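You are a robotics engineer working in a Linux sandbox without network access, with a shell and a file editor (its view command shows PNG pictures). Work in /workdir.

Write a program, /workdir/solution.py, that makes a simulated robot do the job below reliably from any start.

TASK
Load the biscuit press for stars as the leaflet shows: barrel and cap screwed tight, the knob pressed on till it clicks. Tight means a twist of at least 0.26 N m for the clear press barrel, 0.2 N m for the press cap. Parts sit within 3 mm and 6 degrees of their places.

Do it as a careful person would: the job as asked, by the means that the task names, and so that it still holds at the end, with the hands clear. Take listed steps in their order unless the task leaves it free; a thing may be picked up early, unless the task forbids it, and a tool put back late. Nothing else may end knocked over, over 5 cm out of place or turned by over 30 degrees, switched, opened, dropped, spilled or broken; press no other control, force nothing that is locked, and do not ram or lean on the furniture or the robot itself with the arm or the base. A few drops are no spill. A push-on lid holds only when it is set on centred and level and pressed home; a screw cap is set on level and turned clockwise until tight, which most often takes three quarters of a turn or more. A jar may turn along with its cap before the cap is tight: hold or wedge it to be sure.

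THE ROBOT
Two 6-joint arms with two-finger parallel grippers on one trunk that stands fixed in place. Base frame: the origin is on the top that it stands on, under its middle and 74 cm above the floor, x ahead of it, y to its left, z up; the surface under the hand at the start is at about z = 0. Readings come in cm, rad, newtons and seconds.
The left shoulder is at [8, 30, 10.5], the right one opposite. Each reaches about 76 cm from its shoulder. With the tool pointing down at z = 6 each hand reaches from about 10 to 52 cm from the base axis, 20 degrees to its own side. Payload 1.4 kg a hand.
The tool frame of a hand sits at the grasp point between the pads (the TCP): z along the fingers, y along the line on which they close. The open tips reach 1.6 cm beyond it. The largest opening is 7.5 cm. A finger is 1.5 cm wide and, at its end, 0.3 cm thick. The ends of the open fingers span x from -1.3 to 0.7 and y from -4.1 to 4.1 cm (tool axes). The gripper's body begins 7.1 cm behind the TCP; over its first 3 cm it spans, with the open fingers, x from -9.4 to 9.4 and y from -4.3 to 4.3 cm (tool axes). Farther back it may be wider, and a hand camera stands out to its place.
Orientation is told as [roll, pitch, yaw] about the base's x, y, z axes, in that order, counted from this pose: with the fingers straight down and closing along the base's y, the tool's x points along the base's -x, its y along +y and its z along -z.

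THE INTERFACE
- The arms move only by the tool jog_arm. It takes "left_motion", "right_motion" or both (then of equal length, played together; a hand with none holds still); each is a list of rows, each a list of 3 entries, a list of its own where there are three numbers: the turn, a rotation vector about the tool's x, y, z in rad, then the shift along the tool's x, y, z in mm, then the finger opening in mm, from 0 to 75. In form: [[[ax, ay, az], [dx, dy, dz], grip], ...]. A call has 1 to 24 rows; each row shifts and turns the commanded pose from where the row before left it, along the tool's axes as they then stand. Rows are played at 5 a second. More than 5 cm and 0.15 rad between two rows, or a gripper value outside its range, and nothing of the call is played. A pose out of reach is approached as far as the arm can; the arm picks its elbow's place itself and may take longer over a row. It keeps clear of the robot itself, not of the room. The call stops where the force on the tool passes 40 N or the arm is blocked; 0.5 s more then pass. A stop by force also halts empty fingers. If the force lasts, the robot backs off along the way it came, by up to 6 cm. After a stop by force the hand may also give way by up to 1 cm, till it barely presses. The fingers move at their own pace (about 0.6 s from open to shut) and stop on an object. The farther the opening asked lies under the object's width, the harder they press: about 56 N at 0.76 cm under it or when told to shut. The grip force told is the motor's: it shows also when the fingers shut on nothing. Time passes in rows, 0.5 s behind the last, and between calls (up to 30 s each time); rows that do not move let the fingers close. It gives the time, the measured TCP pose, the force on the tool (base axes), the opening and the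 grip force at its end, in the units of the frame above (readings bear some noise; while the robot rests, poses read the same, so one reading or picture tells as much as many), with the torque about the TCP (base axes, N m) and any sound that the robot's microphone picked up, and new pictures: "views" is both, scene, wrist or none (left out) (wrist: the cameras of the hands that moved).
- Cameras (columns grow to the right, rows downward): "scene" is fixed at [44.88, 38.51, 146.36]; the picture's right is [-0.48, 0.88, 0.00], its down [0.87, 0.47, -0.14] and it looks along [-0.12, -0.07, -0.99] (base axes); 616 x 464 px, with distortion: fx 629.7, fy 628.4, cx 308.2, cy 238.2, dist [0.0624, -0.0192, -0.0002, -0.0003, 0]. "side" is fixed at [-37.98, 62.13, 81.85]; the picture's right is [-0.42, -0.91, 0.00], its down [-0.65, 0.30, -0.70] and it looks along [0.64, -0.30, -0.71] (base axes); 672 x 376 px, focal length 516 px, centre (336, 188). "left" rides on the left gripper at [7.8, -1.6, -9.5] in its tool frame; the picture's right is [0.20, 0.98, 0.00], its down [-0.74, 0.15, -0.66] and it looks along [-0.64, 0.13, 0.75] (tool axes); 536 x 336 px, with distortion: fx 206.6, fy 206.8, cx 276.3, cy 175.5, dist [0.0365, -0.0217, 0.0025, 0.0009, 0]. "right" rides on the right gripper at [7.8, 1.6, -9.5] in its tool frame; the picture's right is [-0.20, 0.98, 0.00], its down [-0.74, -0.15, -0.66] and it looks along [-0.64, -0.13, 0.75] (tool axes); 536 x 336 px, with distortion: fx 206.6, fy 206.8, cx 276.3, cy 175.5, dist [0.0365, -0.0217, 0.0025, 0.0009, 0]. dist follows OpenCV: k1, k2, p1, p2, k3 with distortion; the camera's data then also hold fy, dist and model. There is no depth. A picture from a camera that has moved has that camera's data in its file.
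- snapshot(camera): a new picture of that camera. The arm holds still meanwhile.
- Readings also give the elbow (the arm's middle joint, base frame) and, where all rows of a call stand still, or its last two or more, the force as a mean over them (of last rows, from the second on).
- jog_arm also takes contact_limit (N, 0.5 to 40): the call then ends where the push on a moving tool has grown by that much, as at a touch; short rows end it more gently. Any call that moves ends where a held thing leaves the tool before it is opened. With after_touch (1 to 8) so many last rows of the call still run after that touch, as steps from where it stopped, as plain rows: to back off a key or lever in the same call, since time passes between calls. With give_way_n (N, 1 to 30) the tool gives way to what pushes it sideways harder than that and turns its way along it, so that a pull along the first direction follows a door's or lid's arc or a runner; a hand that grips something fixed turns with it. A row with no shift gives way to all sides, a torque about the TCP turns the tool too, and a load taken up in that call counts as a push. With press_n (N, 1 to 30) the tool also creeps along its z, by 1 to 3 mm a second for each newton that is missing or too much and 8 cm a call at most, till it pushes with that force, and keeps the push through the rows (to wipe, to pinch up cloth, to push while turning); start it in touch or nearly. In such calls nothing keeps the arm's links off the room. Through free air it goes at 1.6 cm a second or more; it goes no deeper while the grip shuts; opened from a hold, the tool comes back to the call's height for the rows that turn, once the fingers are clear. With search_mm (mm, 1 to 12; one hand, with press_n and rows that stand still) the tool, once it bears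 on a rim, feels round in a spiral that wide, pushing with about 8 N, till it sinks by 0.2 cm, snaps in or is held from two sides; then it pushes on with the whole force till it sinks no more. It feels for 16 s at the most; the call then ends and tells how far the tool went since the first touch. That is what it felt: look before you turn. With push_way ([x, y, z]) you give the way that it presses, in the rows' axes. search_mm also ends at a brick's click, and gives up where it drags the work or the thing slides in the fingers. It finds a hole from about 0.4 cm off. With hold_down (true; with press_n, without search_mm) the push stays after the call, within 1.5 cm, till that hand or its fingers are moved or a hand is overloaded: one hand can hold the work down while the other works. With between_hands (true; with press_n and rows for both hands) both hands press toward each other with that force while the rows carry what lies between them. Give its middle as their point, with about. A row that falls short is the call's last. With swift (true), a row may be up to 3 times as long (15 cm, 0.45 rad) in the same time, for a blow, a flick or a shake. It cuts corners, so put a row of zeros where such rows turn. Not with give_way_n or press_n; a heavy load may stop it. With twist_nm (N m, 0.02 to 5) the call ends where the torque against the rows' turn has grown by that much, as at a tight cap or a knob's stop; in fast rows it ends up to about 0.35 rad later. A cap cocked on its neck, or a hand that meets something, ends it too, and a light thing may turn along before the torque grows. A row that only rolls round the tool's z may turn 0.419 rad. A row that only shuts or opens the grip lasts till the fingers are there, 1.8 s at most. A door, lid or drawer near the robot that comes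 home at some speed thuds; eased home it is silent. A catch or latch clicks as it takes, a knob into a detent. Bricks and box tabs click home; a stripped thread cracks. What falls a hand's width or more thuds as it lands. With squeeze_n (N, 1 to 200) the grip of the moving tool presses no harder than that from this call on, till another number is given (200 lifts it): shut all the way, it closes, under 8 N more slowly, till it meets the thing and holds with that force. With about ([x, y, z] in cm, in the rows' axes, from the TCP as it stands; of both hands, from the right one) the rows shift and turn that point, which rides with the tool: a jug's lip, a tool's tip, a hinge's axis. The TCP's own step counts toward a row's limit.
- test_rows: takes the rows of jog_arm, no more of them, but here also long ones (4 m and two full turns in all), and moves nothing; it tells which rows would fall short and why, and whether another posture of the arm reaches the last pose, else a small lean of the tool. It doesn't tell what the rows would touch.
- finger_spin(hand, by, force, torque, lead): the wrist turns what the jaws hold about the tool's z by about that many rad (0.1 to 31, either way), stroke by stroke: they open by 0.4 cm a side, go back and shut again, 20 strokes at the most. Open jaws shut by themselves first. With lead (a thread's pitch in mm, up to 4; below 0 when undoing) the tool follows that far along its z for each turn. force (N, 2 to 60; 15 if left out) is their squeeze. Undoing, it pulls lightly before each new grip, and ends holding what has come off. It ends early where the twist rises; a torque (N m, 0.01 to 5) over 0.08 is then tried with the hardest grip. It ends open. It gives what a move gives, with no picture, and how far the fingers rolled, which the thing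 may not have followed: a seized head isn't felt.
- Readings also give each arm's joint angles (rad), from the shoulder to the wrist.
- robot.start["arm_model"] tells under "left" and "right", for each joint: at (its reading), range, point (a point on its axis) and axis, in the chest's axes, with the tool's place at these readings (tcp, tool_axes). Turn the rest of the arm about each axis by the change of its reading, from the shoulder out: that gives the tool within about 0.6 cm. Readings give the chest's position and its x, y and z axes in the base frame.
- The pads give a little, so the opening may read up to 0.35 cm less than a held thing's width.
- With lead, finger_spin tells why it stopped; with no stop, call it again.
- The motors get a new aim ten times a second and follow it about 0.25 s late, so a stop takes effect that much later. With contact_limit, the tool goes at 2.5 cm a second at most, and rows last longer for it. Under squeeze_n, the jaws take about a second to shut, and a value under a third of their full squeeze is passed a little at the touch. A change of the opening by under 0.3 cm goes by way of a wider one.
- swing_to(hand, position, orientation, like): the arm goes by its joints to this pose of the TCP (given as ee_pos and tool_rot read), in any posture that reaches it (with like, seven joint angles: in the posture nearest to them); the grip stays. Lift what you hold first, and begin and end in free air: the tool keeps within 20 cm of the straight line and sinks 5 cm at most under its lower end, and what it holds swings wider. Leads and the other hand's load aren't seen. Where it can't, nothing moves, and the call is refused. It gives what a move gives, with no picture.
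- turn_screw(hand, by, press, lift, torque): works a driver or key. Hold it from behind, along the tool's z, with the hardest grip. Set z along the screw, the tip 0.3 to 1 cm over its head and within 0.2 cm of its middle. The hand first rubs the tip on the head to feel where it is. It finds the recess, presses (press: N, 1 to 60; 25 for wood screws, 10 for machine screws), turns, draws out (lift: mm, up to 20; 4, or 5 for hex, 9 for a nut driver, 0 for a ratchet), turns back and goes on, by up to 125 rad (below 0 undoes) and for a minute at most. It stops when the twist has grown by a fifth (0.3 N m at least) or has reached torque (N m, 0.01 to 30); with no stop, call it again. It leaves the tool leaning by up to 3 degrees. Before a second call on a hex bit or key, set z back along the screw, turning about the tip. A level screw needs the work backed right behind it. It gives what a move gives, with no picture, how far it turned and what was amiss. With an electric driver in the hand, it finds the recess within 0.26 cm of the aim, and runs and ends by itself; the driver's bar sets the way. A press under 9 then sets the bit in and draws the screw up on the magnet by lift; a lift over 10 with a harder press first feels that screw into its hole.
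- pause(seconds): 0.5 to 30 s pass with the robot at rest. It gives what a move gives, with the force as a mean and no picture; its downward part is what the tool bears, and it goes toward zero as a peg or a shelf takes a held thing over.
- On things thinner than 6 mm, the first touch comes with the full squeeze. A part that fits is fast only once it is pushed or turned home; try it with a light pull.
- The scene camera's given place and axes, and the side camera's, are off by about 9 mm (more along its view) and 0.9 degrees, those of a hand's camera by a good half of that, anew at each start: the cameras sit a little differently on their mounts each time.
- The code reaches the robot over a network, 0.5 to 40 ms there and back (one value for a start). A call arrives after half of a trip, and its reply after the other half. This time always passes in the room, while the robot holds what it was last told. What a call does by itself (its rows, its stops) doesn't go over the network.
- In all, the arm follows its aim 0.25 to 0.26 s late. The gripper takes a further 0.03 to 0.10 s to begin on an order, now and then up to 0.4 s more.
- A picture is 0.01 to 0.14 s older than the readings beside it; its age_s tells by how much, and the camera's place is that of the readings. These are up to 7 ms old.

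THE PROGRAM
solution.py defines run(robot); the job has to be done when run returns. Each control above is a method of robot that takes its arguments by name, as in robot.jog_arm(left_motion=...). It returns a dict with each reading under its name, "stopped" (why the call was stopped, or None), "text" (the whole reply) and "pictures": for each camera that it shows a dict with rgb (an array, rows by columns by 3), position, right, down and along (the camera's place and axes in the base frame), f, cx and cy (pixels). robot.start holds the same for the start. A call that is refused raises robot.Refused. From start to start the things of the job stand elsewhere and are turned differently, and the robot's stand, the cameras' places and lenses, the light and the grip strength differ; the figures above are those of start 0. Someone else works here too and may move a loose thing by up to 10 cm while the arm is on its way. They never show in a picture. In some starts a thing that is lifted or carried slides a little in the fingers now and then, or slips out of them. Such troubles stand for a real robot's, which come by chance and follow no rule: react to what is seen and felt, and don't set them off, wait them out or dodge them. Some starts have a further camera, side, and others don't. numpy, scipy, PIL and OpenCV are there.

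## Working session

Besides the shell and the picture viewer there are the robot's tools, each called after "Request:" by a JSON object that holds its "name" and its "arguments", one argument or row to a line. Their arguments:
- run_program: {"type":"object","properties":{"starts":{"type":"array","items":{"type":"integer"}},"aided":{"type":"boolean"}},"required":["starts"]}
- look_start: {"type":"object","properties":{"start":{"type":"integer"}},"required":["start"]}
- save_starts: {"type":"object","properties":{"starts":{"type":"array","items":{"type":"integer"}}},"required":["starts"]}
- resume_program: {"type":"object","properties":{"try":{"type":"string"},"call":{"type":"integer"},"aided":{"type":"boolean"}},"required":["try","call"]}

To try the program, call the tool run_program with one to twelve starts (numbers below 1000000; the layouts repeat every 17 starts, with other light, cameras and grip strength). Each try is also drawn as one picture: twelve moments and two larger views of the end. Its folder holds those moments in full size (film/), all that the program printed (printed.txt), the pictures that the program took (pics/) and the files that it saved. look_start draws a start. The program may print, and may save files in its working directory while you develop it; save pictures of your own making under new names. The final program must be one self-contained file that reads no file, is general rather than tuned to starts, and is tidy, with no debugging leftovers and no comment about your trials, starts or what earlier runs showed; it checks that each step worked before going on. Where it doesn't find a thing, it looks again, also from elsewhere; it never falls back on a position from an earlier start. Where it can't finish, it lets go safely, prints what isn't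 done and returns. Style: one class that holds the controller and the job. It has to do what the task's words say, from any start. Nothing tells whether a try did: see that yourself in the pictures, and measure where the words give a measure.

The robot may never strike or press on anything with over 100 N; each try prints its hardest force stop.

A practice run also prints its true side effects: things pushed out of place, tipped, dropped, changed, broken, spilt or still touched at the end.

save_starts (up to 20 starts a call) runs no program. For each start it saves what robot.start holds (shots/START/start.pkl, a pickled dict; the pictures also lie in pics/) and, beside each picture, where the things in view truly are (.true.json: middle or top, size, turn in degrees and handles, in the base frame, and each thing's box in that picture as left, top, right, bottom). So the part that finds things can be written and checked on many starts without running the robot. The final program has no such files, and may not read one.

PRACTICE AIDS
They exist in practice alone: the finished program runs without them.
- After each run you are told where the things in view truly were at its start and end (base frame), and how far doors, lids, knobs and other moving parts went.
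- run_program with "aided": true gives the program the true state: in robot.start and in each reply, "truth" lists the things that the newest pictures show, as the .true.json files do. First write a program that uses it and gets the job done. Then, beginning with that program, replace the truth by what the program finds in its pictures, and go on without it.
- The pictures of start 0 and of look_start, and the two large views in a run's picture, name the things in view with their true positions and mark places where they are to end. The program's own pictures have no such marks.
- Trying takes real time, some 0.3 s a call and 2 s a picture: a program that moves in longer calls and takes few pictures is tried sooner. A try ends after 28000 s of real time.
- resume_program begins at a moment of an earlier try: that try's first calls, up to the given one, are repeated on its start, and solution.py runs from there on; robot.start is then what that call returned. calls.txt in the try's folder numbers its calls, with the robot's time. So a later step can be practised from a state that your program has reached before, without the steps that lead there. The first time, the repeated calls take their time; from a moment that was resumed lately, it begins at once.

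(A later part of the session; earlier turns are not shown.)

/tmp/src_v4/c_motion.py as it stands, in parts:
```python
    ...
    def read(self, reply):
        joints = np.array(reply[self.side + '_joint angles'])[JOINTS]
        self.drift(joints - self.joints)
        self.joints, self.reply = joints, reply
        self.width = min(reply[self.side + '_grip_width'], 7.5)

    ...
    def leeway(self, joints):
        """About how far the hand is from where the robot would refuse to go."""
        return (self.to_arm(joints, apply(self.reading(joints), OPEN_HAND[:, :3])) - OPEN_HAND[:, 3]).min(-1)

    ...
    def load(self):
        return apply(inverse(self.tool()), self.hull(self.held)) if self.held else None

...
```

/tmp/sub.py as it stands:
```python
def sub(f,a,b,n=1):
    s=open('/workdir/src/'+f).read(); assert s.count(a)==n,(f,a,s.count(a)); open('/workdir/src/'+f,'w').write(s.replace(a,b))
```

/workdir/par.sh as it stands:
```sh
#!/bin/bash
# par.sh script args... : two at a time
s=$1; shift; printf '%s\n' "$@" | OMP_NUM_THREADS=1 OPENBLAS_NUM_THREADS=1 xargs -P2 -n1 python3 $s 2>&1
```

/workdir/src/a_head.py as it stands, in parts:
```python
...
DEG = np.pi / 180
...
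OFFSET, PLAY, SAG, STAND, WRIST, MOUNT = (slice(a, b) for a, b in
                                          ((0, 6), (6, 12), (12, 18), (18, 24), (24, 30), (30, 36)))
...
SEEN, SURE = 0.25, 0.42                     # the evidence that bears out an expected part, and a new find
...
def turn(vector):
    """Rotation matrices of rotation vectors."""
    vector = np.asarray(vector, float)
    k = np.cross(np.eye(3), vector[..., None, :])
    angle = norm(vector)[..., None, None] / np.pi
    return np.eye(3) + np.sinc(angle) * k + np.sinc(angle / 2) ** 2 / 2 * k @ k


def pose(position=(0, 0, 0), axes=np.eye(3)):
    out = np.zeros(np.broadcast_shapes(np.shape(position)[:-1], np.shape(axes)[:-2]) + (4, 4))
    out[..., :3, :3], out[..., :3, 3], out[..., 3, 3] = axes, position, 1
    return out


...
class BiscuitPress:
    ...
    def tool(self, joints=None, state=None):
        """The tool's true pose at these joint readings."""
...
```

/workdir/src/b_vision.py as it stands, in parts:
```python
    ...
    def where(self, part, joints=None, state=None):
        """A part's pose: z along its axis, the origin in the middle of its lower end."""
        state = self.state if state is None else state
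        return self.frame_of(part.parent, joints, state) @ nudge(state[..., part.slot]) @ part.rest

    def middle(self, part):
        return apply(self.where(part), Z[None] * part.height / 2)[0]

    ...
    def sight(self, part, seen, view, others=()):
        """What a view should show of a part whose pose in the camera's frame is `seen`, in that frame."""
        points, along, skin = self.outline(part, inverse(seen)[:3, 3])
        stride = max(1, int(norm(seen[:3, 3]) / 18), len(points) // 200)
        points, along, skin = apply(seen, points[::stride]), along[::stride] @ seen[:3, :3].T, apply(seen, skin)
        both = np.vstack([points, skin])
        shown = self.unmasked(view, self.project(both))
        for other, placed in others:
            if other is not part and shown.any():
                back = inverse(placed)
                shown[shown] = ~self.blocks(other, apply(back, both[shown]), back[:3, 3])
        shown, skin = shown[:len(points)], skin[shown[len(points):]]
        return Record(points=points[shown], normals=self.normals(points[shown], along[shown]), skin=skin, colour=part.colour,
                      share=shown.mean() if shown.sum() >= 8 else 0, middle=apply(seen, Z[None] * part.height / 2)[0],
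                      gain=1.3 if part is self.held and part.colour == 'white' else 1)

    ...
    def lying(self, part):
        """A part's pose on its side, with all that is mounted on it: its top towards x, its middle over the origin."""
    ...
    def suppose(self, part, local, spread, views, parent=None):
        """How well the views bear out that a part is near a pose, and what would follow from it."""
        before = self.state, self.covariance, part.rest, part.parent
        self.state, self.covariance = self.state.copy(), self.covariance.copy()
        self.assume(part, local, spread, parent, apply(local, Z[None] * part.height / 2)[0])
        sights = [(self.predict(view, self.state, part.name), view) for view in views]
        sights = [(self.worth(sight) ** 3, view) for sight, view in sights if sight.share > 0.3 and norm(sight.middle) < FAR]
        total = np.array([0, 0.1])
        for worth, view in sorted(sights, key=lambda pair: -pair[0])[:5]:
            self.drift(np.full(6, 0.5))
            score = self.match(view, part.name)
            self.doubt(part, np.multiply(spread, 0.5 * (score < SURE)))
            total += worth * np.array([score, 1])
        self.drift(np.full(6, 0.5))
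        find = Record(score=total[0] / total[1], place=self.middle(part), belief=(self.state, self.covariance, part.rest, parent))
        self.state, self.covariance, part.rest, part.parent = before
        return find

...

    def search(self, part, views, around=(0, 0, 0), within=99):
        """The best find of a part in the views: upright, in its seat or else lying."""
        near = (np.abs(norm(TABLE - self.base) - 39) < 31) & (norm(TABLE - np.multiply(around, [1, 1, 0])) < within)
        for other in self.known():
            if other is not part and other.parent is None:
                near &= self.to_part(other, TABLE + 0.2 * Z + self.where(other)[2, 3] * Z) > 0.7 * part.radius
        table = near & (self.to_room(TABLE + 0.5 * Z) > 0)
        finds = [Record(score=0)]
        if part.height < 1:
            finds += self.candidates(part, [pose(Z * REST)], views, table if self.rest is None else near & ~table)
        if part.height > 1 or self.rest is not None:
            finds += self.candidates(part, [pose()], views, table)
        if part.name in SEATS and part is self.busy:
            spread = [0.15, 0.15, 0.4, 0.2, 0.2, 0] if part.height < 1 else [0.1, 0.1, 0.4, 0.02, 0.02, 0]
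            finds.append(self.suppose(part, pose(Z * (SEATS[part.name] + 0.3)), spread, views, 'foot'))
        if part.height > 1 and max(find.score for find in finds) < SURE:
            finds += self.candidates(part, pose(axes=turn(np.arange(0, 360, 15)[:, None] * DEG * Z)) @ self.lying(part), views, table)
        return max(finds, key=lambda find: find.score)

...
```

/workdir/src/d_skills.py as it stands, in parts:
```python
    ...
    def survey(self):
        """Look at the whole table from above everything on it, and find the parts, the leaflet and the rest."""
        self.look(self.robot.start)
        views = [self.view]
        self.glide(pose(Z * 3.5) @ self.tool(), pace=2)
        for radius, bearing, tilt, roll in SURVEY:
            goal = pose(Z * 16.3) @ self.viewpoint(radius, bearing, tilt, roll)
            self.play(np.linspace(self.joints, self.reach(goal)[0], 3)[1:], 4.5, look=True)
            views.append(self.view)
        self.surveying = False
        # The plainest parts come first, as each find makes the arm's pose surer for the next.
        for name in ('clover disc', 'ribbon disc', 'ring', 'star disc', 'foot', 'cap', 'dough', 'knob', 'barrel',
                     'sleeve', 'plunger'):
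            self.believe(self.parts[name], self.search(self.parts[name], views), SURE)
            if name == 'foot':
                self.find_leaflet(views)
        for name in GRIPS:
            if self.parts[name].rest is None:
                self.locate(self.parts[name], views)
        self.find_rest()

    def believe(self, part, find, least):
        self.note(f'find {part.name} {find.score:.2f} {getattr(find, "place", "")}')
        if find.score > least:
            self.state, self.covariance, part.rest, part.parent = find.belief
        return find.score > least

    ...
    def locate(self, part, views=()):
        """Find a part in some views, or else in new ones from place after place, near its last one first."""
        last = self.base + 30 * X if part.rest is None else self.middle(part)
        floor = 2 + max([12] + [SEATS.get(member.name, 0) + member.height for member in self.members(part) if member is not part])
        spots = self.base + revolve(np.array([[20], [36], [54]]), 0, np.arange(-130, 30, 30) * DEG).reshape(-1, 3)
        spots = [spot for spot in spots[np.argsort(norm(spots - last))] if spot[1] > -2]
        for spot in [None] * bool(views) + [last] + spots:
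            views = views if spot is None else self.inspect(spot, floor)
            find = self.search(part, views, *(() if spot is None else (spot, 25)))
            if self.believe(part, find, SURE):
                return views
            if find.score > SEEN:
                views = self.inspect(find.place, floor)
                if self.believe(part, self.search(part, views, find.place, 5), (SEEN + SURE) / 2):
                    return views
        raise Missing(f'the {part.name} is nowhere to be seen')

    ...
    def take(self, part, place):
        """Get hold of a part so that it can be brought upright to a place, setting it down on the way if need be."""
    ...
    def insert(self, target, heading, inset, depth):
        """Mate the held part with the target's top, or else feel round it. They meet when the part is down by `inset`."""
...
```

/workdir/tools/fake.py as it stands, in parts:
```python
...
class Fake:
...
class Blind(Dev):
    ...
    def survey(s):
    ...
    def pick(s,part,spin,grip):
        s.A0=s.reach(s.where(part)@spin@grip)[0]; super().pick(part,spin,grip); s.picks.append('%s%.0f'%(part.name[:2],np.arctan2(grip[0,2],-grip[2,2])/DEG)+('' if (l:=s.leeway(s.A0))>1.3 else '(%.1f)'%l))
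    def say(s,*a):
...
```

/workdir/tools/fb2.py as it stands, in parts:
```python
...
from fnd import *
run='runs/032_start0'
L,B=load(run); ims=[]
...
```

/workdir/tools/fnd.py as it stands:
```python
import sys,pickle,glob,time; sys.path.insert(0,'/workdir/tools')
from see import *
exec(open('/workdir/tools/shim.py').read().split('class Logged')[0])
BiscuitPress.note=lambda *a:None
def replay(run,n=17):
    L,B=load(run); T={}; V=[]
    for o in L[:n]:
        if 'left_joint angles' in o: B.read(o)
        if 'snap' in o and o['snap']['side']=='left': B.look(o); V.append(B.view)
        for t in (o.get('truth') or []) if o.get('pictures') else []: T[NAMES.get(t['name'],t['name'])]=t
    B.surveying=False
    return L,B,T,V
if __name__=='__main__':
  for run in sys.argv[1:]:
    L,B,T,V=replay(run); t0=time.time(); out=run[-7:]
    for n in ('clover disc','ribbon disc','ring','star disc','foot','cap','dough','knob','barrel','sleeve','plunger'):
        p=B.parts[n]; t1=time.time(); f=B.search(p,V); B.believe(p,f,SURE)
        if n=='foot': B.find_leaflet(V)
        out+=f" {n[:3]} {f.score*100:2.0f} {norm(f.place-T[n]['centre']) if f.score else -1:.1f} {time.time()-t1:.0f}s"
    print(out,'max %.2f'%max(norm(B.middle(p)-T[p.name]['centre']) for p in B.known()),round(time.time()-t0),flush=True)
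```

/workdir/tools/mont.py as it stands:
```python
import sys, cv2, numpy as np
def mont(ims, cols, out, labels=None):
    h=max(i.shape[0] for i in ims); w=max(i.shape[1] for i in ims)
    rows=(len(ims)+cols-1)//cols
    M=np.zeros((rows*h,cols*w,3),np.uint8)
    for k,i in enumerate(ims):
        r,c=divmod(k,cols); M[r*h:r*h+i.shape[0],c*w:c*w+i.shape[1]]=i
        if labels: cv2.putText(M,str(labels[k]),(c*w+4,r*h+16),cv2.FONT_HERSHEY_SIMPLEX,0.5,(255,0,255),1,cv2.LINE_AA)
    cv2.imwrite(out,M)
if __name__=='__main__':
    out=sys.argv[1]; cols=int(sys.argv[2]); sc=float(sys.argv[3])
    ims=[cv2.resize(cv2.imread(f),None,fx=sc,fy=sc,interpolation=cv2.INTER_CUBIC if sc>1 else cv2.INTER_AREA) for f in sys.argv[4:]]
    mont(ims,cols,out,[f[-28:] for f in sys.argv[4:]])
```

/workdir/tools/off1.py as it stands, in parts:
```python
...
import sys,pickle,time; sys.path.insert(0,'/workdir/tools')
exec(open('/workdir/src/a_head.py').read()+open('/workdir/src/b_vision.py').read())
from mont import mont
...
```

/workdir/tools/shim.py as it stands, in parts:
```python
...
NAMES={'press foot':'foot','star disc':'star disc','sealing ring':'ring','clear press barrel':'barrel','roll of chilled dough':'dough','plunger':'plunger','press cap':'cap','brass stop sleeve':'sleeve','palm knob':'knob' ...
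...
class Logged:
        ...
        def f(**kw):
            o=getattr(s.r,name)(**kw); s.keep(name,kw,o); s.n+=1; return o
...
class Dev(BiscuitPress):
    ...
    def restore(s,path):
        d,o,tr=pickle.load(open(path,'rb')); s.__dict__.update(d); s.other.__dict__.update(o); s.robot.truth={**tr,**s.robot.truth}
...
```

```bash
cd /workdir; sed -i "s|s.picks.append('%s%.0f'%(part.name\[:2\],np.arctan2(grip\[0,2\],-grip\[2,2\])/DEG)|s.picks.append('%s%.0f'%(part.name[:2],np.arctan2(grip[0,2],-grip[2,2])/DEG)+('' if abs((h:=apply(grip,PAD[None])[0,2])-s.handle(part)[0])<.1 else '@%.1f'%h)|" tools/fake.py; time LIE=1 ./par.sh tools/fake.py $(seq 1 16) $(seq 100 115) | grep -v "loaded for" | cut -c1-220
```

```text
2 316 130 24 467 14 [31.36 17.88] q3 0.59 fo10 st0 ri0 ba16 do55 do22 pl22 ca24 sl24 kn55 kn26 knob
1 329 137 26 484 15 [31.36 17.88] q3 0.52 fo10 st0 ri0 ba16 do55 do22 pl70(1.2) pl22 ca21 sl24 kn0 kn26 plunger
3 308 123 22 458 11 [31.36 17.88] q3 0.53 st0 ri0 ba16 do30 pl22 ca0(1.1) ca24 sl0 sl24 kn30 knob
4 318 130 24 471 13 [31.95 31.8 ] q3 0.71 fo10 st0 ri0 ba16 do22 pl22 ca24 sl100 sl55 sl24 kn26 sleeve
5 310 123 22 460 12 [31.36 17.88] q3 0.86 fo10 st0 ri0 ba16 do22 pl22 ca24(1.2) sl65 sl24 kn26 sleeve
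6 317 130 24 467 14 [31.94 31.81] q3 0.54 fo10 st0 ri0 ba16 do34 pl65 pl22 ca24 sl0 sl24 kn26 plunger
7 305 123 70 458 19 [23.99  8.55] q3 0.53 fo30 st0 ri0 ba16 do38 pl22 ca24 sl24 kn-70 kn30 knob
8 315 130 24 468 15 [31.36 17.88] q3 0.74 fo10 st0 ri0 ba16 do26 pl22 ca27 sl75 sl60 sl24 kn26 sleeve
9 307 123 22 457 16 [31.36 17.88] q3 0.72 st0 ri0 ba16 do26 pl90@3.7 pl65 pl22 ca24 sl24 kn30 plunger
11 307 123 22 456 13 [31.36 17.88] q3 0.55 fo10 st0 ri0 ba65 ba16 do34 pl22 ca24(1.3) sl30 kn26 barrel
    [315] FAILED no room to take the sleeve F=[0 0 0] w=7.5 ['']
    [357] FAILED no room to take the sleeve F=[0 0 0] w=7.5 ['']
    [399] FAILED no room to take the sleeve F=[0 0 0] w=7.5 ['']
    [441] FAILED no room to take the sleeve F=[0 0 0] w=7.5 ['']
    [483] FAILED no room to take the sleeve F=[0 0 0] w=7.5 ['']
    [525] FAILED no room to take the sleeve F=[0 0 0] w=7.5 ['']
Stopped because no room to take the sleeve. Not done: sleeve, knob.
10 273 99 254 399 35 [31.36 17.88] q3 0.58 st0 ri0 ba16 do26 pl22 ca24 sleeve
12 315 130 24 456 14 [24.7  11.94] q3 0.83 fo10 st0 ri0 ba16 do26 pl22(1.3) ca27 sl85 sl60 sl24 kn26 sleeve
13 308 123 22 467 13 [22.72 10.08] q3 0.75 fo10 st0 ri0 ba16 do22 pl22 ca24(1.3) sl24 kn45 kn26 knob
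15 297 116 20 445 11 [32.93 31.88] q3 0.53 fo10 st0 ri0 ba16 do38 pl22 ca21(1.1) sl24 kn30 knob
14 342 144 28 510 19 [31.36 17.88] q3 0.60 fo10 st0 ri0 ba85@5.4 ba60 ba16 do45 do22 pl22 ca24 sl24 kn0 kn26 barrel
100 306 123 22 445 15 [31.94 31.81] q3 0.75 st0 ri0 ba16 do22 pl22 ca24 sl90 sl60 sl24 kn26 sleeve
16 314 130 24 479 17 [32.93 31.88] q3 0.58 fo10 st0 ri0 ba16 do38 pl85@3.7 pl70 pl22 ca27 sl24 kn26 plunger
102 307 123 22 456 13 [30.94 31.75] q3 0.81 fo10 st0 ri0 ba16 do22 pl70 pl22 ca24 sl27 kn26 plunger
    [147] FAILED no room to take the dough F=[0 0 0] w=6.7 ['']
    [149] FAILED no room to take the dough F=[0 0 0] w=7.5 ['']
    [151] FAILED no room to take the dough F=[0 0 0] w=7.5 ['']
    [153] FAILED no room to take the dough F=[0 0 0] w=7.5 ['']
    [155] FAILED no room to take the dough F=[0 0 0] w=7.5 ['']
    [157] FAILED no room to take the dough F=[0 0 0] w=7.5 ['']
Stopped because no room to take the dough. Not done: dough, plunger, cap, sleeve, knob.
101 150 57 9 217 18 [29.02  7.77] q3 0.74 fo10 st0 ri0 ba16 dough
103 294 116 20 440 12 [31.36 17.88] q3 0.58 st0 ri0 ba16 do34 pl75 pl22 ca24 sl24 kn26 plunger
104 305 123 22 458 13 [31.36 17.88] q3 0.59 fo10 st0 ri0 ba16 do38 pl22 ca27 sl55 sl24 kn26 sleeve
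105 305 123 22 452 12 [31.36 17.88] q3 0.78 fo10 st0 ri0 ba16 do80 do26 pl22 ca27 sl24 kn26 dough
106 310 123 22 472 16 [31.36 17.88] q3 0.54 st0 ri0 ba16 do34 pl-75@5.1 pl65 pl22 ca24 sl24 kn26 plunger
107 311 123 22 454 15 [30.03 23.11] q3 0.59 st0 ri0 ba-90@5.4 ba60 ba16 do30 pl22 ca24 sl24 kn26 barrel
108 308 123 22 456 12 [31.36 17.88] q3 0.82 fo10 st0 ri0 ba50 ba16 do22 pl22 ca24 sl24(1.3) kn26 barrel
109 309 123 22 465 13 [31.36 17.88] q3 0.55 fo10 st0 ri0 ba16 do38 pl70 pl22 ca24 sl24 kn26 plunger
110 309 123 22 463 12 [31.36 17.88] q3 0.53 fo10 st0 ri0 ba16 do38 pl65 pl22 ca21 sl27 kn26 plunger
111 314 130 24 461 14 [34.56 24.96] q3 0.54 fo10 st0 ri0 ba16 do45 do22 pl70@5.1 pl22 ca24 sl24 kn26 plunger
112 328 137 26 483 18 [31.36 17.88] q3 0.56 fo10 st0 ri0 ba-95@5.4 ba55 ba16 do45@6.2 do22 pl22 ca24 sl24 kn26 barrel
113 296 116 20 443 13 [31.36 17.88] q3 0.75 st0 ri0 ba16 do75@6.2 do22 pl22 ca27 sl24 kn30 dough
114 317 130 24 468 15 [31.36 17.88] q3 0.55 fo10 st0 ri0 ba60 ba16 do45 do22 pl22 ca24 sl24 kn26 barrel
115 317 130 24 461 15 [31.36 17.88] q3 0.54 fo10 st0 ri0 ba16 do38 pl22 ca24 sl75 sl60 sl24 kn26 sleeve
real	4m5.123s
user	7m57.709s
sys	0m6.993s
```

```bash
cd /workdir; cat > /tmp/t2.py <<'E'
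import sys,os; sys.path.insert(0,'/workdir/tools'); os.environ['LIE']='1'
from fake import *
import fake
os.chdir('/tmp'); fake.FRICTION*=0; fake.LASH*=0
n=int(sys.argv[1]); f=Fake(n); d=Blind(Logged(f)); d.survey(); p=d.parts[d.lie]; print(d.lie,d.middle(p),d.where(p)[:3,2])
al=d.allowed
def allowed(j,m):
    r=al(j,m); print('  ',j,r,'leeway %.1f'%d.leeway(j), d.tool(j)[:3,2]); return r
d.allowed=allowed
try: d.take(p,np.array([31,18,20.]))
except Failed as e: print(e)
print(d.picks)
E
python3 /tmp/t2.py 10 | head -12; python3 /tmp/t2.py 101 | head
```

```text
sleeve [11.8 15.4  1. ] [-0.9  -0.43  0.  ]
   [ 0.68 -0.08  2.48  0.99  1.3   1.11] False leeway 0.0 [-0.35 -0.06 -0.93]
   [ 0.75 -0.14  2.49  0.99  1.37  1.19] False leeway -0.1 [-0.28 -0.02 -0.96]
   [ 0.82 -0.19  2.49  0.99  1.44  1.27] False leeway -0.2 [-0.2   0.02 -0.98]
   [ 0.9  -0.22  2.49  0.99  1.51  1.35] False leeway -0.3 [-0.12  0.06 -0.99]
   [ 0.98 -0.25  2.49  1.    1.59  1.43] False leeway -0.4 [-0.05  0.09 -0.99]
   [ 1.37 -0.24  2.47  0.99  1.46 -1.33] False leeway -0.4 [-0.12  0.06 -0.99]
   [ 1.45 -0.21  2.47  0.99  1.54 -1.25] False leeway -0.5 [-0.05  0.09 -0.99]
   [ 1.28 -0.26  2.48  1.    1.38 -1.41] False leeway -0.4 [-0.2   0.02 -0.98]
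   [ 0.64 -0.17  2.54  0.93  1.26  1.07] False leeway -0.4 [-0.31 -0.15 -0.94]
   [ 1.2  -0.27  2.48  1.01  1.3  -1.49] False leeway -0.3 [-0.28 -0.02 -0.96]
   [ 1.02 -0.24  2.48  1.05  1.15 -1.68] False leeway -0.2 [-0.42 -0.1  -0.9 ]
dough [66.05 26.51  2.05] [-0.47  0.88  0.  ]
no room to take the dough
[]
```

```bash
cd /workdir; cat > tools/fb3.py <<'E'
import sys; sys.path.insert(0,'/workdir/tools')
from fnd import *
run='runs/032_start0'
L,B=load(run)
T={NAMES.get(t['name'],t['name']):t for o in L[:20] for t in o.get('truth') or []}
t=T['leaflet']; B.leaflet=pose([*t['centre'][:2],0],turn(Z*(t['yaw']+180)*DEG))@pose([0,9.65,0],turn(X*35.5*DEG))
ok=[i for i,o in enumerate(L) if 'snap' in o and o['snap']['side']=='left' and 'left' in (o.get('pictures') or {})]
for last in map(int,sys.argv[1].split(',')):
    k=ok.index(last); pair=ok[k-1:k+1] if last not in (154,) else [last]
    V=[restore(B,L[i])[1] for i in pair]; p=B.parts['barrel']; p.rest=None
    B.covariance=np.zeros_like(B.covariance); B.covariance[PLAY,PLAY]=np.eye(6)*(0.1*DEG)**2
    t0=time.time(); f=B.search(p,V)
    print(pair,'%.2f'%f.score,getattr(f,'place',''),round(time.time()-t0),flush=True)
E
./par.sh tools/fb3.py 25,33,37,45,53,57,61 65,69,73,81,154,182,186
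```

```text
[63, 65] 0.20 [61.6  44.4   2.53] 15
[23, 25] 0.20 [51.16 12.67  2.53] 21
[67, 69] 0.20 [61.6  18.4   2.53] 9
[71, 73] 0.21 [48.   40.4   2.53] 6
[31, 33] 0.20 [56.23 43.85  2.53] 20
[79, 81] 0.31 [-7.55  6.21  2.53] 19
[154] 0.23 [29.64  9.96  2.53] 10
[35, 37] 0.26 [22.21 18.89  2.53] 21
[43, 45] 0.20 [39.72 31.15  2.54] 8
[180, 182] 0.41 [33.44  7.71  2.53] 19
[51, 53] 0.21 [50.4  38.4   2.53] 15
[184, 186] 0.18 [38.8  26.    2.53] 15
[55, 57] 0.21 [37.26  6.6   2.53] 21
[59, 61] 0.21 [51.2  14.4   2.53] 16
```

```bash
cd /workdir; cat > tools/fb4.py <<'E'
import sys; sys.path.insert(0,'/workdir/tools')
from fnd import *
for run,pairs in (('runs/032_start0',[(14,15,16),(18,20),(83,88),(161,163),(165,167),(169,171),(173,175)]),('runs/027_start0',[(14,15,16),(18,20)])):
  L,B=load(run)
  for pair in pairs:
    V=[restore(B,L[i])[1] for i in pair]; p=B.parts['barrel']; p.rest=None
    B.covariance=np.zeros_like(B.covariance); B.covariance[PLAY,PLAY]=np.eye(6)*(0.1*DEG)**2
    r=[B.suppose(p,pose([-6.2,13.1,0],turn(Z*h*DEG))@B.lying(p),[0.8,0.8,0.02,0,0,0.12],V).score for h in (220,40)]
    print(pair,np.round(r,3))
E
python3 tools/fb4.py; python3 tools/see.py runs/032_start0 1.5 2 180,182 0,0,536,336 raw
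```

```text
(14, 15, 16) [0.3  0.24]
(18, 20) [0.33 0.24]
(83, 88) [0.33 0.25]
(161, 163) [0.33 0.19]
(165, 167) [0.34 0.18]
(169, 171) [0.32 0.2 ]
(173, 175) [0.32 0.19]
(14, 15, 16) [0.32 0.25]Traceback (most recent call last):
  File "/workdir/tools/fb4.py", line 6, in <module>
    V=[restore(B,L[i])[1] for i in pair]; p=B.parts['barrel']; p.rest=None
       ~~~~~~~^^^^^^^^
  File "/workdir/tools/see.py", line 13, in restore
    v=B.develop(o['pictures'][s['side']]); v.matched=s['matched']; return B,v,o['pictures'][s['side']]['rgb']
                ~~~~~~~~~~~~~^^^^^^^^^^^
KeyError: 'right'
```

View /workdir/out/m.png

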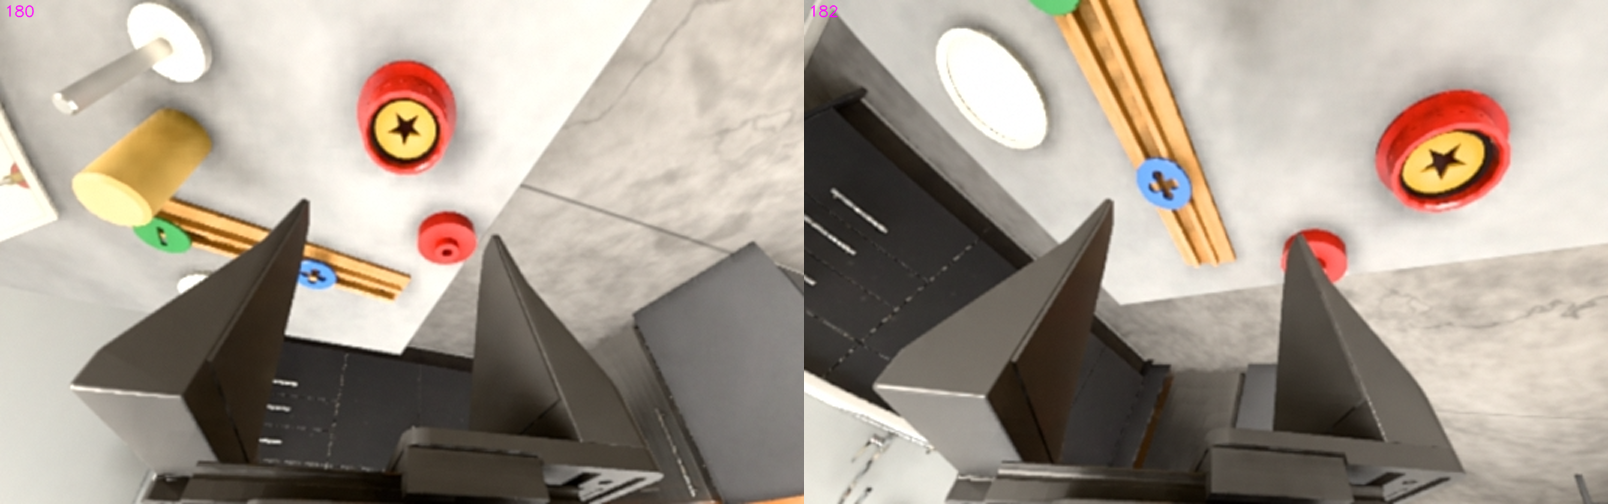

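```bash
cd /workdir; cat > /tmp/e4.py <<'E'
exec(open('/tmp/sub.py').read())
sub('b_vision.py',"gain=1.3 if part is self.held and part.colour == 'white' else 1)","gain=1.25 if part.colour == 'clear' or part.colour == 'white' and part is self.held else 1)")
sub('b_vision.py','''        find = Record(score=total[0] / total[1], place=self.middle(part), belief=(self.state, self.covariance, part.rest, parent))
''','''        find = Record(score=total[0] / total[1], place=self.middle(part), upright=local[2, 2] > 0.9,
                      belief=(self.state, self.covariance, part.rest, parent))
''')
sub('b_vision.py',"    def search(self, part, views, around=(0, 0, 0), within=99):","    def search(self, part, views, around=(0, 0, 0), within=99, upright=False):")
sub('b_vision.py',"        finds = [Record(score=0)]","        finds = [Record(score=0, upright=True)]")
sub('b_vision.py',"        if part.height > 1 and max(find.score for find in finds) < SURE:","        if part.height > 1 and not upright and max(find.score for find in finds) < SURE:")
sub('d_skills.py',"self.search(self.parts[name], views), SURE)","self.search(self.parts[name], views, upright=True), SURE)")
sub('d_skills.py',"            if self.believe(part, find, SURE):\n                return views","            if self.believe(part, find, SURE if find.upright else np.inf):\n                return views")
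E
python3 /tmp/e4.py; ./build.sh exp8.py
```

```text
(no output)
```

Request:
{"name": "run_program", "arguments": {
  "starts": [0,7,2,4,5,6,8,9],
  "aided": true
}}

```text
start 0: the program ran to its end; ended at 718 s after 463 calls; force stops 0; side effects: none; picture: runs/033_start0/film.png
truly, at the start (base frame, cm): press foot middle [26.4, 36.1, 1.6], turned 14.0 degrees; star disc middle [47.5, 19.7, 2.0], turned 177.0 degrees; sealing ring middle [48.4, 34.5, 2.0], turned 177.0 degrees; roll of chilled dough middle [34.8, 15.5, 4.5], turned -32.0 degrees; plunger middle [27.8, 16.4, 5.0], turned 177.0 degrees; brass stop sleeve middle [10.4, 14.2, 1.1], turned -22.0 degrees; clear press barrel middle [-5.9, 12.7, 2.5], turned 130.0 degrees; press cap middle [37.8, 39.5, 1.4], turned 106.0 degrees; palm knob middle [20.7, 12.6, 1.7], turned 85.0 degrees; clover disc middle [47.9, 27.1, 2.0], turned 177.0 degrees; disc rest middle [47.7, 23.4, 0.9], turned 87.0 degrees; ribbon disc middle [47.1, 12.3, 2.0], turned 177.0 degrees; dough dish middle [58.0, 15.5, 0.5], turned -180.0 degrees; leaflet middle [27.4, -7.1, 13.3], turned 177.0 degrees
truly, at the end (base frame, cm): press foot middle [29.4, 31.5, 1.6], turned 44.0 degrees; star disc middle [29.5, 31.6, 1.8], turned -83.0 degrees; sealing ring middle [29.5, 31.6, 2.2], turned 177.0 degrees; roll of chilled dough middle [29.4, 31.7, 6.5], turned -6.0 degrees; plunger middle [29.4, 31.5, 15.9], turned -157.0 degrees; brass stop sleeve middle [29.3, 31.5, 16.1], turned 25.0 degrees; clear press barrel middle [29.4, 31.5, 7.9], turned -59.0 degrees; press cap middle [29.4, 31.5, 13.6], turned 114.0 degrees; palm knob middle [29.4, 31.5, 21.0], turned 121.0 degrees; clover disc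 middle [47.9, 27.1, 2.0], turned 177.0 degrees; disc rest middle [47.7, 23.4, 0.9], turned 87.0 degrees; ribbon disc middle [47.1, 12.3, 2.0], turned 177.0 degrees; leaflet middle [27.4, -7.1, 13.3], turned 177.0 degrees; dough dish middle [58.0, 15.5, 0.5], turned -180.0 degrees
The press is loaded for stars.

start 7: the program ran to its end; ended at 692 s after 475 calls; force stops 0; side effects: none; picture: runs/033_start7/film.png
truly, at the start (base frame, cm): press foot middle [60.4, 31.2, 1.6], turned -154.0 degrees; star disc middle [47.2, 17.9, 2.0], turned 179.0 degrees; sealing ring middle [47.6, 32.7, 2.0], turned 179.0 degrees; roll of chilled dough middle [58.9, 1.6, 4.5], turned -88.0 degrees; plunger middle [32.4, 20.4, 5.0], turned -56.0 degrees; brass stop sleeve middle [31.4, 26.6, 1.1], turned -21.0 degrees; clear press barrel middle [26.2, 3.1, 5.5], turned -21.0 degrees; press cap middle [23.4, 30.7, 1.4], turned 152.0 degrees; palm knob middle [24.2, 21.1, 1.7], turned -82.0 degrees; clover disc middle [47.4, 25.3, 2.0], turned 179.0 degrees; leaflet middle [39.0, -16.0, 13.3], turned 169.0 degrees; disc rest middle [47.3, 21.6, 0.9], turned 89.0 degrees; ribbon disc middle [47.0, 10.5, 2.0], turned 179.0 degrees; dough dish middle [58.0, 10.5, 0.5], turned -180.0 degrees
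truly, at the end (base frame, cm): press foot middle [23.5, 8.7, 1.6], turned 0.0 degrees; star disc middle [23.4, 8.8, 1.8], turned 56.0 degrees; sealing ring middle [23.5, 8.7, 2.2], turned -83.0 degrees; roll of chilled dough middle [23.6, 8.9, 6.5], turned -151.0 degrees; plunger middle [23.5, 8.8, 15.9], turned -155.0 degrees; brass stop sleeve middle [23.5, 8.8, 16.1], turned -63.0 degrees; clear press barrel middle [23.5, 8.7, 7.9], turned 170.0 degrees; press cap middle [23.5, 8.7, 13.6], turned 71.0 degrees; palm knob middle [23.5, 8.8, 21.0], turned -129.0 degrees; ribbon disc middle [47.0, 10.5, 2.0], turned 179.0 degrees; leaflet middle [39.0, -16.0, 13.3], turned 169.0 degrees; disc rest middle [47.3, 21.6, 0.9], turned 89.0 degrees; clover disc middle [47.4, 25.3, 2.0], turned 179.0 degrees; dough dish middle [58.0, 10.5, 0.5], turned -180.0 degrees
The press is loaded for stars.

start 2: the program ran to its end; ended at 754 s after 487 calls; force stops 0; side effects: none; picture: runs/033_start2/film.png
truly, at the start (base frame, cm): press foot middle [34.9, 27.2, 1.6], turned 87.0 degrees; star disc middle [50.5, 20.2, 2.0], turned 177.0 degrees; sealing ring middle [51.2, 35.0, 2.0], turned 177.0 degrees; roll of chilled dough middle [67.6, 6.9, 4.5], turned 87.0 degrees; plunger middle [16.2, 17.6, 5.0], turned 37.0 degrees; brass stop sleeve middle [26.8, 31.3, 1.1], turned 95.0 degrees; clear press barrel middle [31.7, 16.3, 5.5], turned -22.0 degrees; press cap middle [20.6, 38.2, 1.4], turned 57.0 degrees; palm knob middle [26.0, 8.0, 1.7], turned -10.0 degrees; clover disc middle [50.8, 27.6, 2.0], turned 177.0 degrees; disc rest middle [50.7, 23.9, 0.9], turned 87.0 degrees; leaflet middle [33.2, -10.0, 13.3], turned -170.0 degrees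; ribbon disc middle [50.2, 12.8, 2.0], turned 177.0 degrees; dough dish middle [63.0, 15.5, 0.5], turned -180.0 degrees
truly, at the end (base frame, cm): press foot middle [29.1, 18.7, 1.6], turned -23.0 degrees; sealing ring middle [29.1, 18.7, 2.2], turned -16.0 degrees; roll of chilled dough middle [29.1, 18.7, 6.5], turned 114.0 degrees; plunger middle [29.1, 18.7, 15.9], turned 79.0 degrees; brass stop sleeve middle [29.1, 18.7, 16.1], turned 52.0 degrees; clear press barrel middle [29.1, 18.7, 7.9], turned -114.0 degrees; press cap middle [29.1, 18.7, 13.6], turned 3.0 degrees; palm knob middle [29.1, 18.7, 21.0], turned -10.0 degrees; ribbon disc middle [50.2, 12.8, 2.0], turned 177.0 degrees; leaflet middle [33.2, -10.0, 13.3], turned -170.0 degrees; clover disc middle [50.8, 27.6, 2.0], turned 177.0 degrees; disc rest middle [50.7, 23.9, 0.9], turned 87.0 degrees; dough dish middle [63.0, 15.5, 0.5], turned -180.0 degrees
The press is loaded for stars.

start 4: the program ran to its end; ended at 700 s after 444 calls; force stops 0; side effects: none; picture: runs/033_start4/film.png
truly, at the start (base frame, cm): press foot middle [20.4, 35.2, 1.6], turned 88.0 degrees; star disc middle [51.9, 19.1, 2.0], turned 176.0 degrees; sealing ring middle [53.0, 33.9, 2.0], turned 176.0 degrees; roll of chilled dough middle [41.5, 16.5, 4.5], turned -117.0 degrees; plunger middle [42.2, 24.7, 5.0], turned 39.0 degrees; brass stop sleeve middle [32.8, 6.6, 1.1], turned 170.0 degrees; clear press barrel middle [27.0, 13.2, 5.5], turned 164.0 degrees; press cap middle [26.8, 24.5, 1.4], turned 2.0 degrees; palm knob middle [11.4, 11.5, 1.7], turned 38.0 degrees; clover disc middle [52.5, 26.5, 2.0], turned 176.0 degrees; disc rest middle [52.2, 22.8, 0.9], turned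 86.0 degrees; leaflet middle [32.9, -9.0, 13.3], turned 177.0 degrees; ribbon disc middle [51.4, 11.8, 2.0], turned 176.0 degrees; dough dish middle [63.0, 15.5, 0.5], turned -180.0 degrees
truly, at the end (base frame, cm): press foot middle [28.7, 19.7, 1.6], turned -70.0 degrees; star disc middle [28.7, 19.7, 1.8], turned -25.0 degrees; sealing ring middle [28.7, 19.7, 2.2], turned 174.0 degrees; roll of chilled dough middle [28.7, 19.8, 6.5], turned 168.0 degrees; plunger middle [28.7, 19.8, 15.9], turned -47.0 degrees; brass stop sleeve middle [28.7, 19.7, 16.1], turned -177.0 degrees; clear press barrel middle [28.7, 19.7, 7.9], turned 71.0 degrees; press cap middle [28.7, 19.7, 13.6], turned -94.0 degrees; palm knob middle [28.7, 19.8, 21.0], turned 56.0 degrees; leaflet middle [32.9, -9.0, 13.3], turned 177.0 degrees; ribbon disc middle [51.4, 11.8, 2.0], turned 176.0 degrees; clover disc middle [52.5, 26.5, 2.0], turned 176.0 degrees; disc rest middle [52.2, 22.8, 0.9], turned 86.0 degrees; dough dish middle [63.0, 15.5, 0.5], turned -180.0 degrees
The press is loaded for stars.

start 5: the program ran to its end; ended at 614 s after 390 calls; force stops 0; side effects: none; picture: runs/033_start5/film.png
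truly, at the start (base frame, cm): press foot middle [29.1, 37.6, 1.6], turned -19.0 degrees; star disc middle [46.4, 20.7, 2.0], turned 179.0 degrees; sealing ring middle [46.5, 35.5, 2.0], turned 179.0 degrees; roll of chilled dough middle [36.1, 19.5, 4.5], turned -67.0 degrees; plunger middle [18.9, 38.1, 5.0], turned 103.0 degrees; brass stop sleeve middle [18.8, 2.3, 1.1], turned 173.0 degrees; clear press barrel middle [33.2, 27.1, 5.5], turned 100.0 degrees; press cap middle [6.1, 12.2, 1.4], turned 85.0 degrees; palm knob middle [26.3, 27.6, 1.7], turned -11.0 degrees; clover disc middle [46.4, 28.1, 2.0], turned 179.0 degrees; disc rest middle [46.4, 24.4, 0.9], turned 89.0 degrees; ribbon disc middle [46.3, 13.3, 2.0], turned 179.0 degrees; leaflet middle [45.1, -7.1, 13.3], turned -175.0 degrees; dough dish middle [63.0, 15.5, 0.5], turned -180.0 degrees
truly, at the end (base frame, cm): press foot middle [26.9, 14.8, 1.6], turned 166.0 degrees; star disc middle [26.9, 14.7, 1.8], turned 104.0 degrees; sealing ring middle [26.8, 14.7, 2.2], turned -3.0 degrees; roll of chilled dough middle [26.8, 14.9, 6.5], turned -162.0 degrees; plunger middle [26.8, 14.8, 15.9], turned -58.0 degrees; brass stop sleeve middle [26.8, 14.8, 16.1], turned -163.0 degrees; clear press barrel middle [26.9, 14.8, 7.9], turned -10.0 degrees; press cap middle [26.9, 14.8, 13.6], turned 105.0 degrees; palm knob middle [26.8, 14.8, 21.0], turned -59.0 degrees; ribbon disc middle [46.4, 13.3, 2.0], turned -179.0 degrees; leaflet middle [45.1, -7.1, 13.3], turned -175.0 degrees; disc rest middle [46.0, 24.4, 0.9], turned 92.0 degrees; clover disc middle [46.0, 28.1, 2.0], turned -179.0 degrees
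The press is loaded for stars.

start 6: the program ran to its end; ended at 620 s after 395 calls; force stops 0; side effects: none; picture: runs/033_start6/film.png
truly, at the start (base frame, cm): press foot middle [38.4, 34.1, 1.6], turned 83.0 degrees; star disc middle [50.9, 20.1, 2.0], turned -180.0 degrees; sealing ring middle [50.9, 34.9, 2.0], turned -180.0 degrees; roll of chilled dough middle [61.4, 25.9, 4.5], turned 16.0 degrees; plunger middle [13.6, 8.2, 5.0], turned 148.0 degrees; brass stop sleeve middle [11.7, 17.6, 1.1], turned 157.0 degrees; clear press barrel middle [28.7, 28.1, 5.5], turned 31.0 degrees; press cap middle [26.7, 14.3, 1.4], turned 159.0 degrees; palm knob middle [42.4, 17.7, 1.7], turned 78.0 degrees; clover disc middle [50.9, 27.5, 2.0], turned -180.0 degrees; disc rest middle [50.9, 23.8, 0.9], turned 90.0 degrees; leaflet middle [45.6, -11.4, 13.3], turned -170.0 degrees; ribbon disc middle [50.9, 12.7, 2.0], turned -180.0 degrees; dough dish middle [63.0, 15.5, 0.5], turned -180.0 degrees
truly, at the end (base frame, cm): press foot middle [28.7, 19.0, 1.6], turned -71.0 degrees; star disc middle [28.7, 19.0, 1.8], turned 173.0 degrees; sealing ring middle [28.7, 19.0, 2.2], turned -57.0 degrees; roll of chilled dough middle [28.7, 19.1, 6.5], turned -141.0 degrees; plunger middle [28.7, 19.0, 15.9], turned 62.0 degrees; brass stop sleeve middle [28.7, 19.1, 16.1], turned 141.0 degrees; clear press barrel middle [28.7, 19.0, 7.9], turned -136.0 degrees; press cap middle [28.7, 19.0, 13.6], turned 35.0 degrees; palm knob middle [28.7, 19.0, 21.0], turned 95.0 degrees; ribbon disc middle [50.6, 12.8, 2.0], turned 180.0 degrees; clover disc middle [50.7, 27.6, 2.0], turned 179.0 degrees; disc rest middle [50.6, 23.9, 0.9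], turned 89.0 degrees; leaflet middle [45.6, -11.4, 13.3], turned -170.0 degrees; dough dish middle [63.0, 15.5, 0.5], turned -180.0 degrees
The press is loaded for stars.

start 8: the program ran to its end; ended at 632 s after 403 calls; force stops 0; side effects: none; picture: runs/033_start8/film.png
truly, at the start (base frame, cm): press foot middle [30.6, 37.3, 1.6], turned -10.0 degrees; star disc middle [52.2, 16.1, 2.0], turned -179.0 degrees; sealing ring middle [52.0, 30.9, 2.0], turned -179.0 degrees; roll of chilled dough middle [42.0, 27.5, 4.5], turned 69.0 degrees; plunger middle [33.6, 15.5, 5.0], turned -92.0 degrees; brass stop sleeve middle [38.0, 33.5, 1.1], turned -52.0 degrees; clear press barrel middle [23.1, 24.0, 5.5], turned -167.0 degrees; press cap middle [33.7, 24.1, 1.4], turned -173.0 degrees; palm knob middle [22.2, 34.0, 1.7], turned -81.0 degrees; clover disc middle [52.1, 23.5, 2.0], turned -179.0 degrees; disc rest middle [52.1, 19.8, 0.9], turned 91.0 degrees; leaflet middle [43.0, -10.6, 13.3], turned 167.0 degrees; ribbon disc middle [52.3, 8.7, 2.0], turned -179.0 degrees; dough dish middle [63.0, 15.5, 0.5], turned -180.0 degrees
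truly, at the end (base frame, cm): press foot middle [28.5, 20.0, 1.6], turned -112.0 degrees; star disc middle [28.6, 19.9, 1.8], turned 5.0 degrees; sealing ring middle [28.6, 20.0, 2.2], turned 175.0 degrees; roll of chilled dough middle [28.5, 20.1, 6.5], turned -9.0 degrees; plunger middle [28.5, 20.0, 15.9], turned -140.0 degrees; brass stop sleeve middle [28.5, 20.0, 16.1], turned -87.0 degrees; clear press barrel middle [28.5, 20.0, 7.9], turned 117.0 degrees; press cap middle [28.5, 20.0, 13.6], turned 117.0 degrees; palm knob middle [28.5, 20.0, 21.0], turned -147.0 degrees; clover disc middle [52.1, 23.5, 2.0], turned -179.0 degrees; disc rest middle [52.1, 19.8, 0.9], turned 91.0 degrees; ribbon disc middle [52.3, 8.7, 2.0], turned -179.0 degrees; leaflet middle [43.0, -10.6, 13.3], turned 167.0 degrees; dough dish middle [63.0, 15.5, 0.5], turned -180.0 degrees
The press is loaded for stars.

start 9: the program ran to its end; ended at 616 s after 404 calls; force stops 0; side effects: none; picture: runs/033_start9/film.png
truly, at the start (base frame, cm): press foot middle [27.3, 24.8, 1.6], turned -68.0 degrees; star disc middle [52.8, 18.3, 2.0], turned 180.0 degrees; sealing ring middle [52.8, 33.1, 2.0], turned 180.0 degrees; roll of chilled dough middle [42.9, 20.1, 4.5], turned 152.0 degrees; plunger middle [32.6, 11.1, 5.0], turned -121.0 degrees; brass stop sleeve middle [41.0, 11.2, 1.1], turned -69.0 degrees; clear press barrel middle [16.4, 23.6, 5.5], turned -30.0 degrees; press cap middle [32.0, 37.5, 1.4], turned 70.0 degrees; palm knob middle [3.8, 10.9, 1.7], turned -104.0 degrees; clover disc middle [52.8, 25.7, 2.0], turned 180.0 degrees; disc rest middle [52.8, 22.0, 0.9], turned 90.0 degrees; leaflet middle [42.8, -7.3, 13.3],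 turned 173.0 degrees; ribbon disc middle [52.8, 10.9, 2.0], turned 180.0 degrees; dough dish middle [63.0, 15.5, 0.5], turned 180.0 degrees
truly, at the end (base frame, cm): press foot middle [27.9, 19.7, 1.6], turned 143.0 degrees; star disc middle [27.9, 19.6, 1.8], turned 91.0 degrees; sealing ring middle [27.9, 19.6, 2.2], turned -102.0 degrees; roll of chilled dough middle [27.9, 19.7, 6.5], turned -31.0 degrees; plunger middle [27.9, 19.7, 15.9], turned 101.0 degrees; brass stop sleeve middle [27.9, 19.7, 16.1], turned -100.0 degrees; clear press barrel middle [27.9, 19.7, 7.9], turned 178.0 degrees; press cap middle [27.9, 19.7, 13.6], turned -110.0 degrees; palm knob middle [27.9, 19.7, 21.0], turned -44.0 degrees; leaflet middle [42.8, -7.3, 13.3], turned 173.0 degrees; clover disc middle [52.8, 25.7, 2.0], turned 180.0 degrees; ribbon disc middle [52.8, 10.9, 2.0], turned 180.0 degrees; disc rest middle [52.8, 22.0, 0.9], turned 90.0 degrees
The press is loaded for stars.
```

```bash
cd /workdir; cat > tools/sumr.sh <<'E'
#!/bin/bash
for d in "$@"; do echo "--- $d"; grep -v test_rows $d/dev.txt | awk '/^==/{step=$2} /FAILED|NOT SEEN|JUMP/{sub(/ F=.*/,""); print "  " step ": " substr($0,1,130)} /\] down/{n[step]++} /twists/{sub(/ F=.*/,""); gsub(/  +/," "); t=t" | "substr($0,length($0)-22)} /pushed/{p=$3" "$4} END{printf "  downs:"; for(k in n) printf " %s=%d",k,n[k]; print "  twists" t, " push", p}'; grep -o "hardest press[^']*" $d/dev.txt | tail -1; grep -o "[a-z ]*leant[^']*" $d/dev.txt | sort | uniq -c;  grep "find" $d/dev.txt | awk '/\[16\]/{ if ($(NF-6)+0<0.5 && 0) print } !/\[16\]/{n++} END{if(n)print "  extra finds",n}'; done
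E
chmod +x tools/sumr.sh; tools/sumr.sh runs/033_*
```

```text
--- runs/033_start0
  foot: [32] FAILED the foot slipped out of the fingers
  barrel: [117] JUMP barrel 0.27 0.50
  cap: [291] NOT SEEN cap {'clover disc': (0.6138548776700978), 'cap': (0.0)}
  cap: [292] FAILED the cap has been moved
  downs: barrel=1 cap=2 dough=1 plunger=1 knob=1 sleeve=1  twists | 41 0.44 0.52 0.56 0.69] | 29 0.33 0.53 0.56 0.61]  push 8 True
  extra finds 5
--- runs/033_start2
  sleeve: [422] FAILED the sleeve slipped out of the fingers
  sleeve: [435] FAILED the sleeve slipped out of the fingers
  downs: barrel=1 cap=2 dough=1 plunger=1 knob=1 sleeve=1  twists | 0.25 0.34 0.4 0.5 0.62] | 27 0.25 0.43 0.58 0.58]  push 8 True
  extra finds 7
--- runs/033_start4
  star: [58] JUMP sleeve 0.26 0.46
  sleeve: [376] FAILED no room to take the sleeve
  downs: barrel=1 cap=2 dough=1 plunger=1 knob=1 sleeve=1  twists | .36 0.45 0.44 0.5 0.6 ] | 26 0.34 0.34 0.56 0.67]  push 8 True
  extra finds 7
--- runs/033_start5
  star: [44] JUMP ring 0.08 0.82
  ring: [59] JUMP clover disc 0.11 0.74
  downs: barrel=1 cap=2 dough=1 plunger=1 knob=1 sleeve=1  twists | 35 0.33 0.41 0.48 0.63] | 25 0.35 0.44 0.53 0.63]  push 8 True
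--- runs/033_start6
  barrel: [82] JUMP barrel 0.29 0.60
  sleeve: [347] NOT SEEN sleeve {'clover disc': (0.6985492686973835), 'foot': (0.6613670819100369), 'sleeve': (0.0)}
  sleeve: [348] NOT SEEN sleeve {'clover disc': (0.817341878957128), 'foot': (0.645849717500904), 'sleeve': (0.0)}
  sleeve: [348] FAILED the sleeve is not where it was
  downs: barrel=1 cap=2 dough=1 plunger=1 knob=1 sleeve=1  twists | 32 0.31 0.41 0.52 0.73] | 0.3 0.28 0.29 0.6 0.68]  push 8 True
  extra finds 2
--- runs/033_start7
  downs: barrel=1 cap=2 dough=1 plunger=1 knob=1 sleeve=1  twists | 34 0.38 0.53 0.54 0.59] | .31 0.3 0.41 0.63 0.74]  push 8 True
--- runs/033_start8
  downs: barrel=1 cap=2 dough=1 plunger=1 knob=1 sleeve=1  twists | .36 0.4 0.44 0.55 0.58] | 37 0.32 0.39 0.55 0.76]  push 8 True
--- runs/033_start9
  cap: [223] NOT SEEN cap {'clover disc': (0.6419682555658806), 'cap': (0.0)}
  cap: [224] NOT SEEN cap {'clover disc': (0.6607275786870901), 'cap': (0.0)}
  cap: [224] FAILED the cap is not where it was
  downs: barrel=1 cap=2 dough=1 plunger=1 knob=1 sleeve=1  twists | 36 0.38 0.46 0.53 0.58] | .33 0.34 0.28 0.5 0.6 ]  push 8 True
  extra finds 3
```

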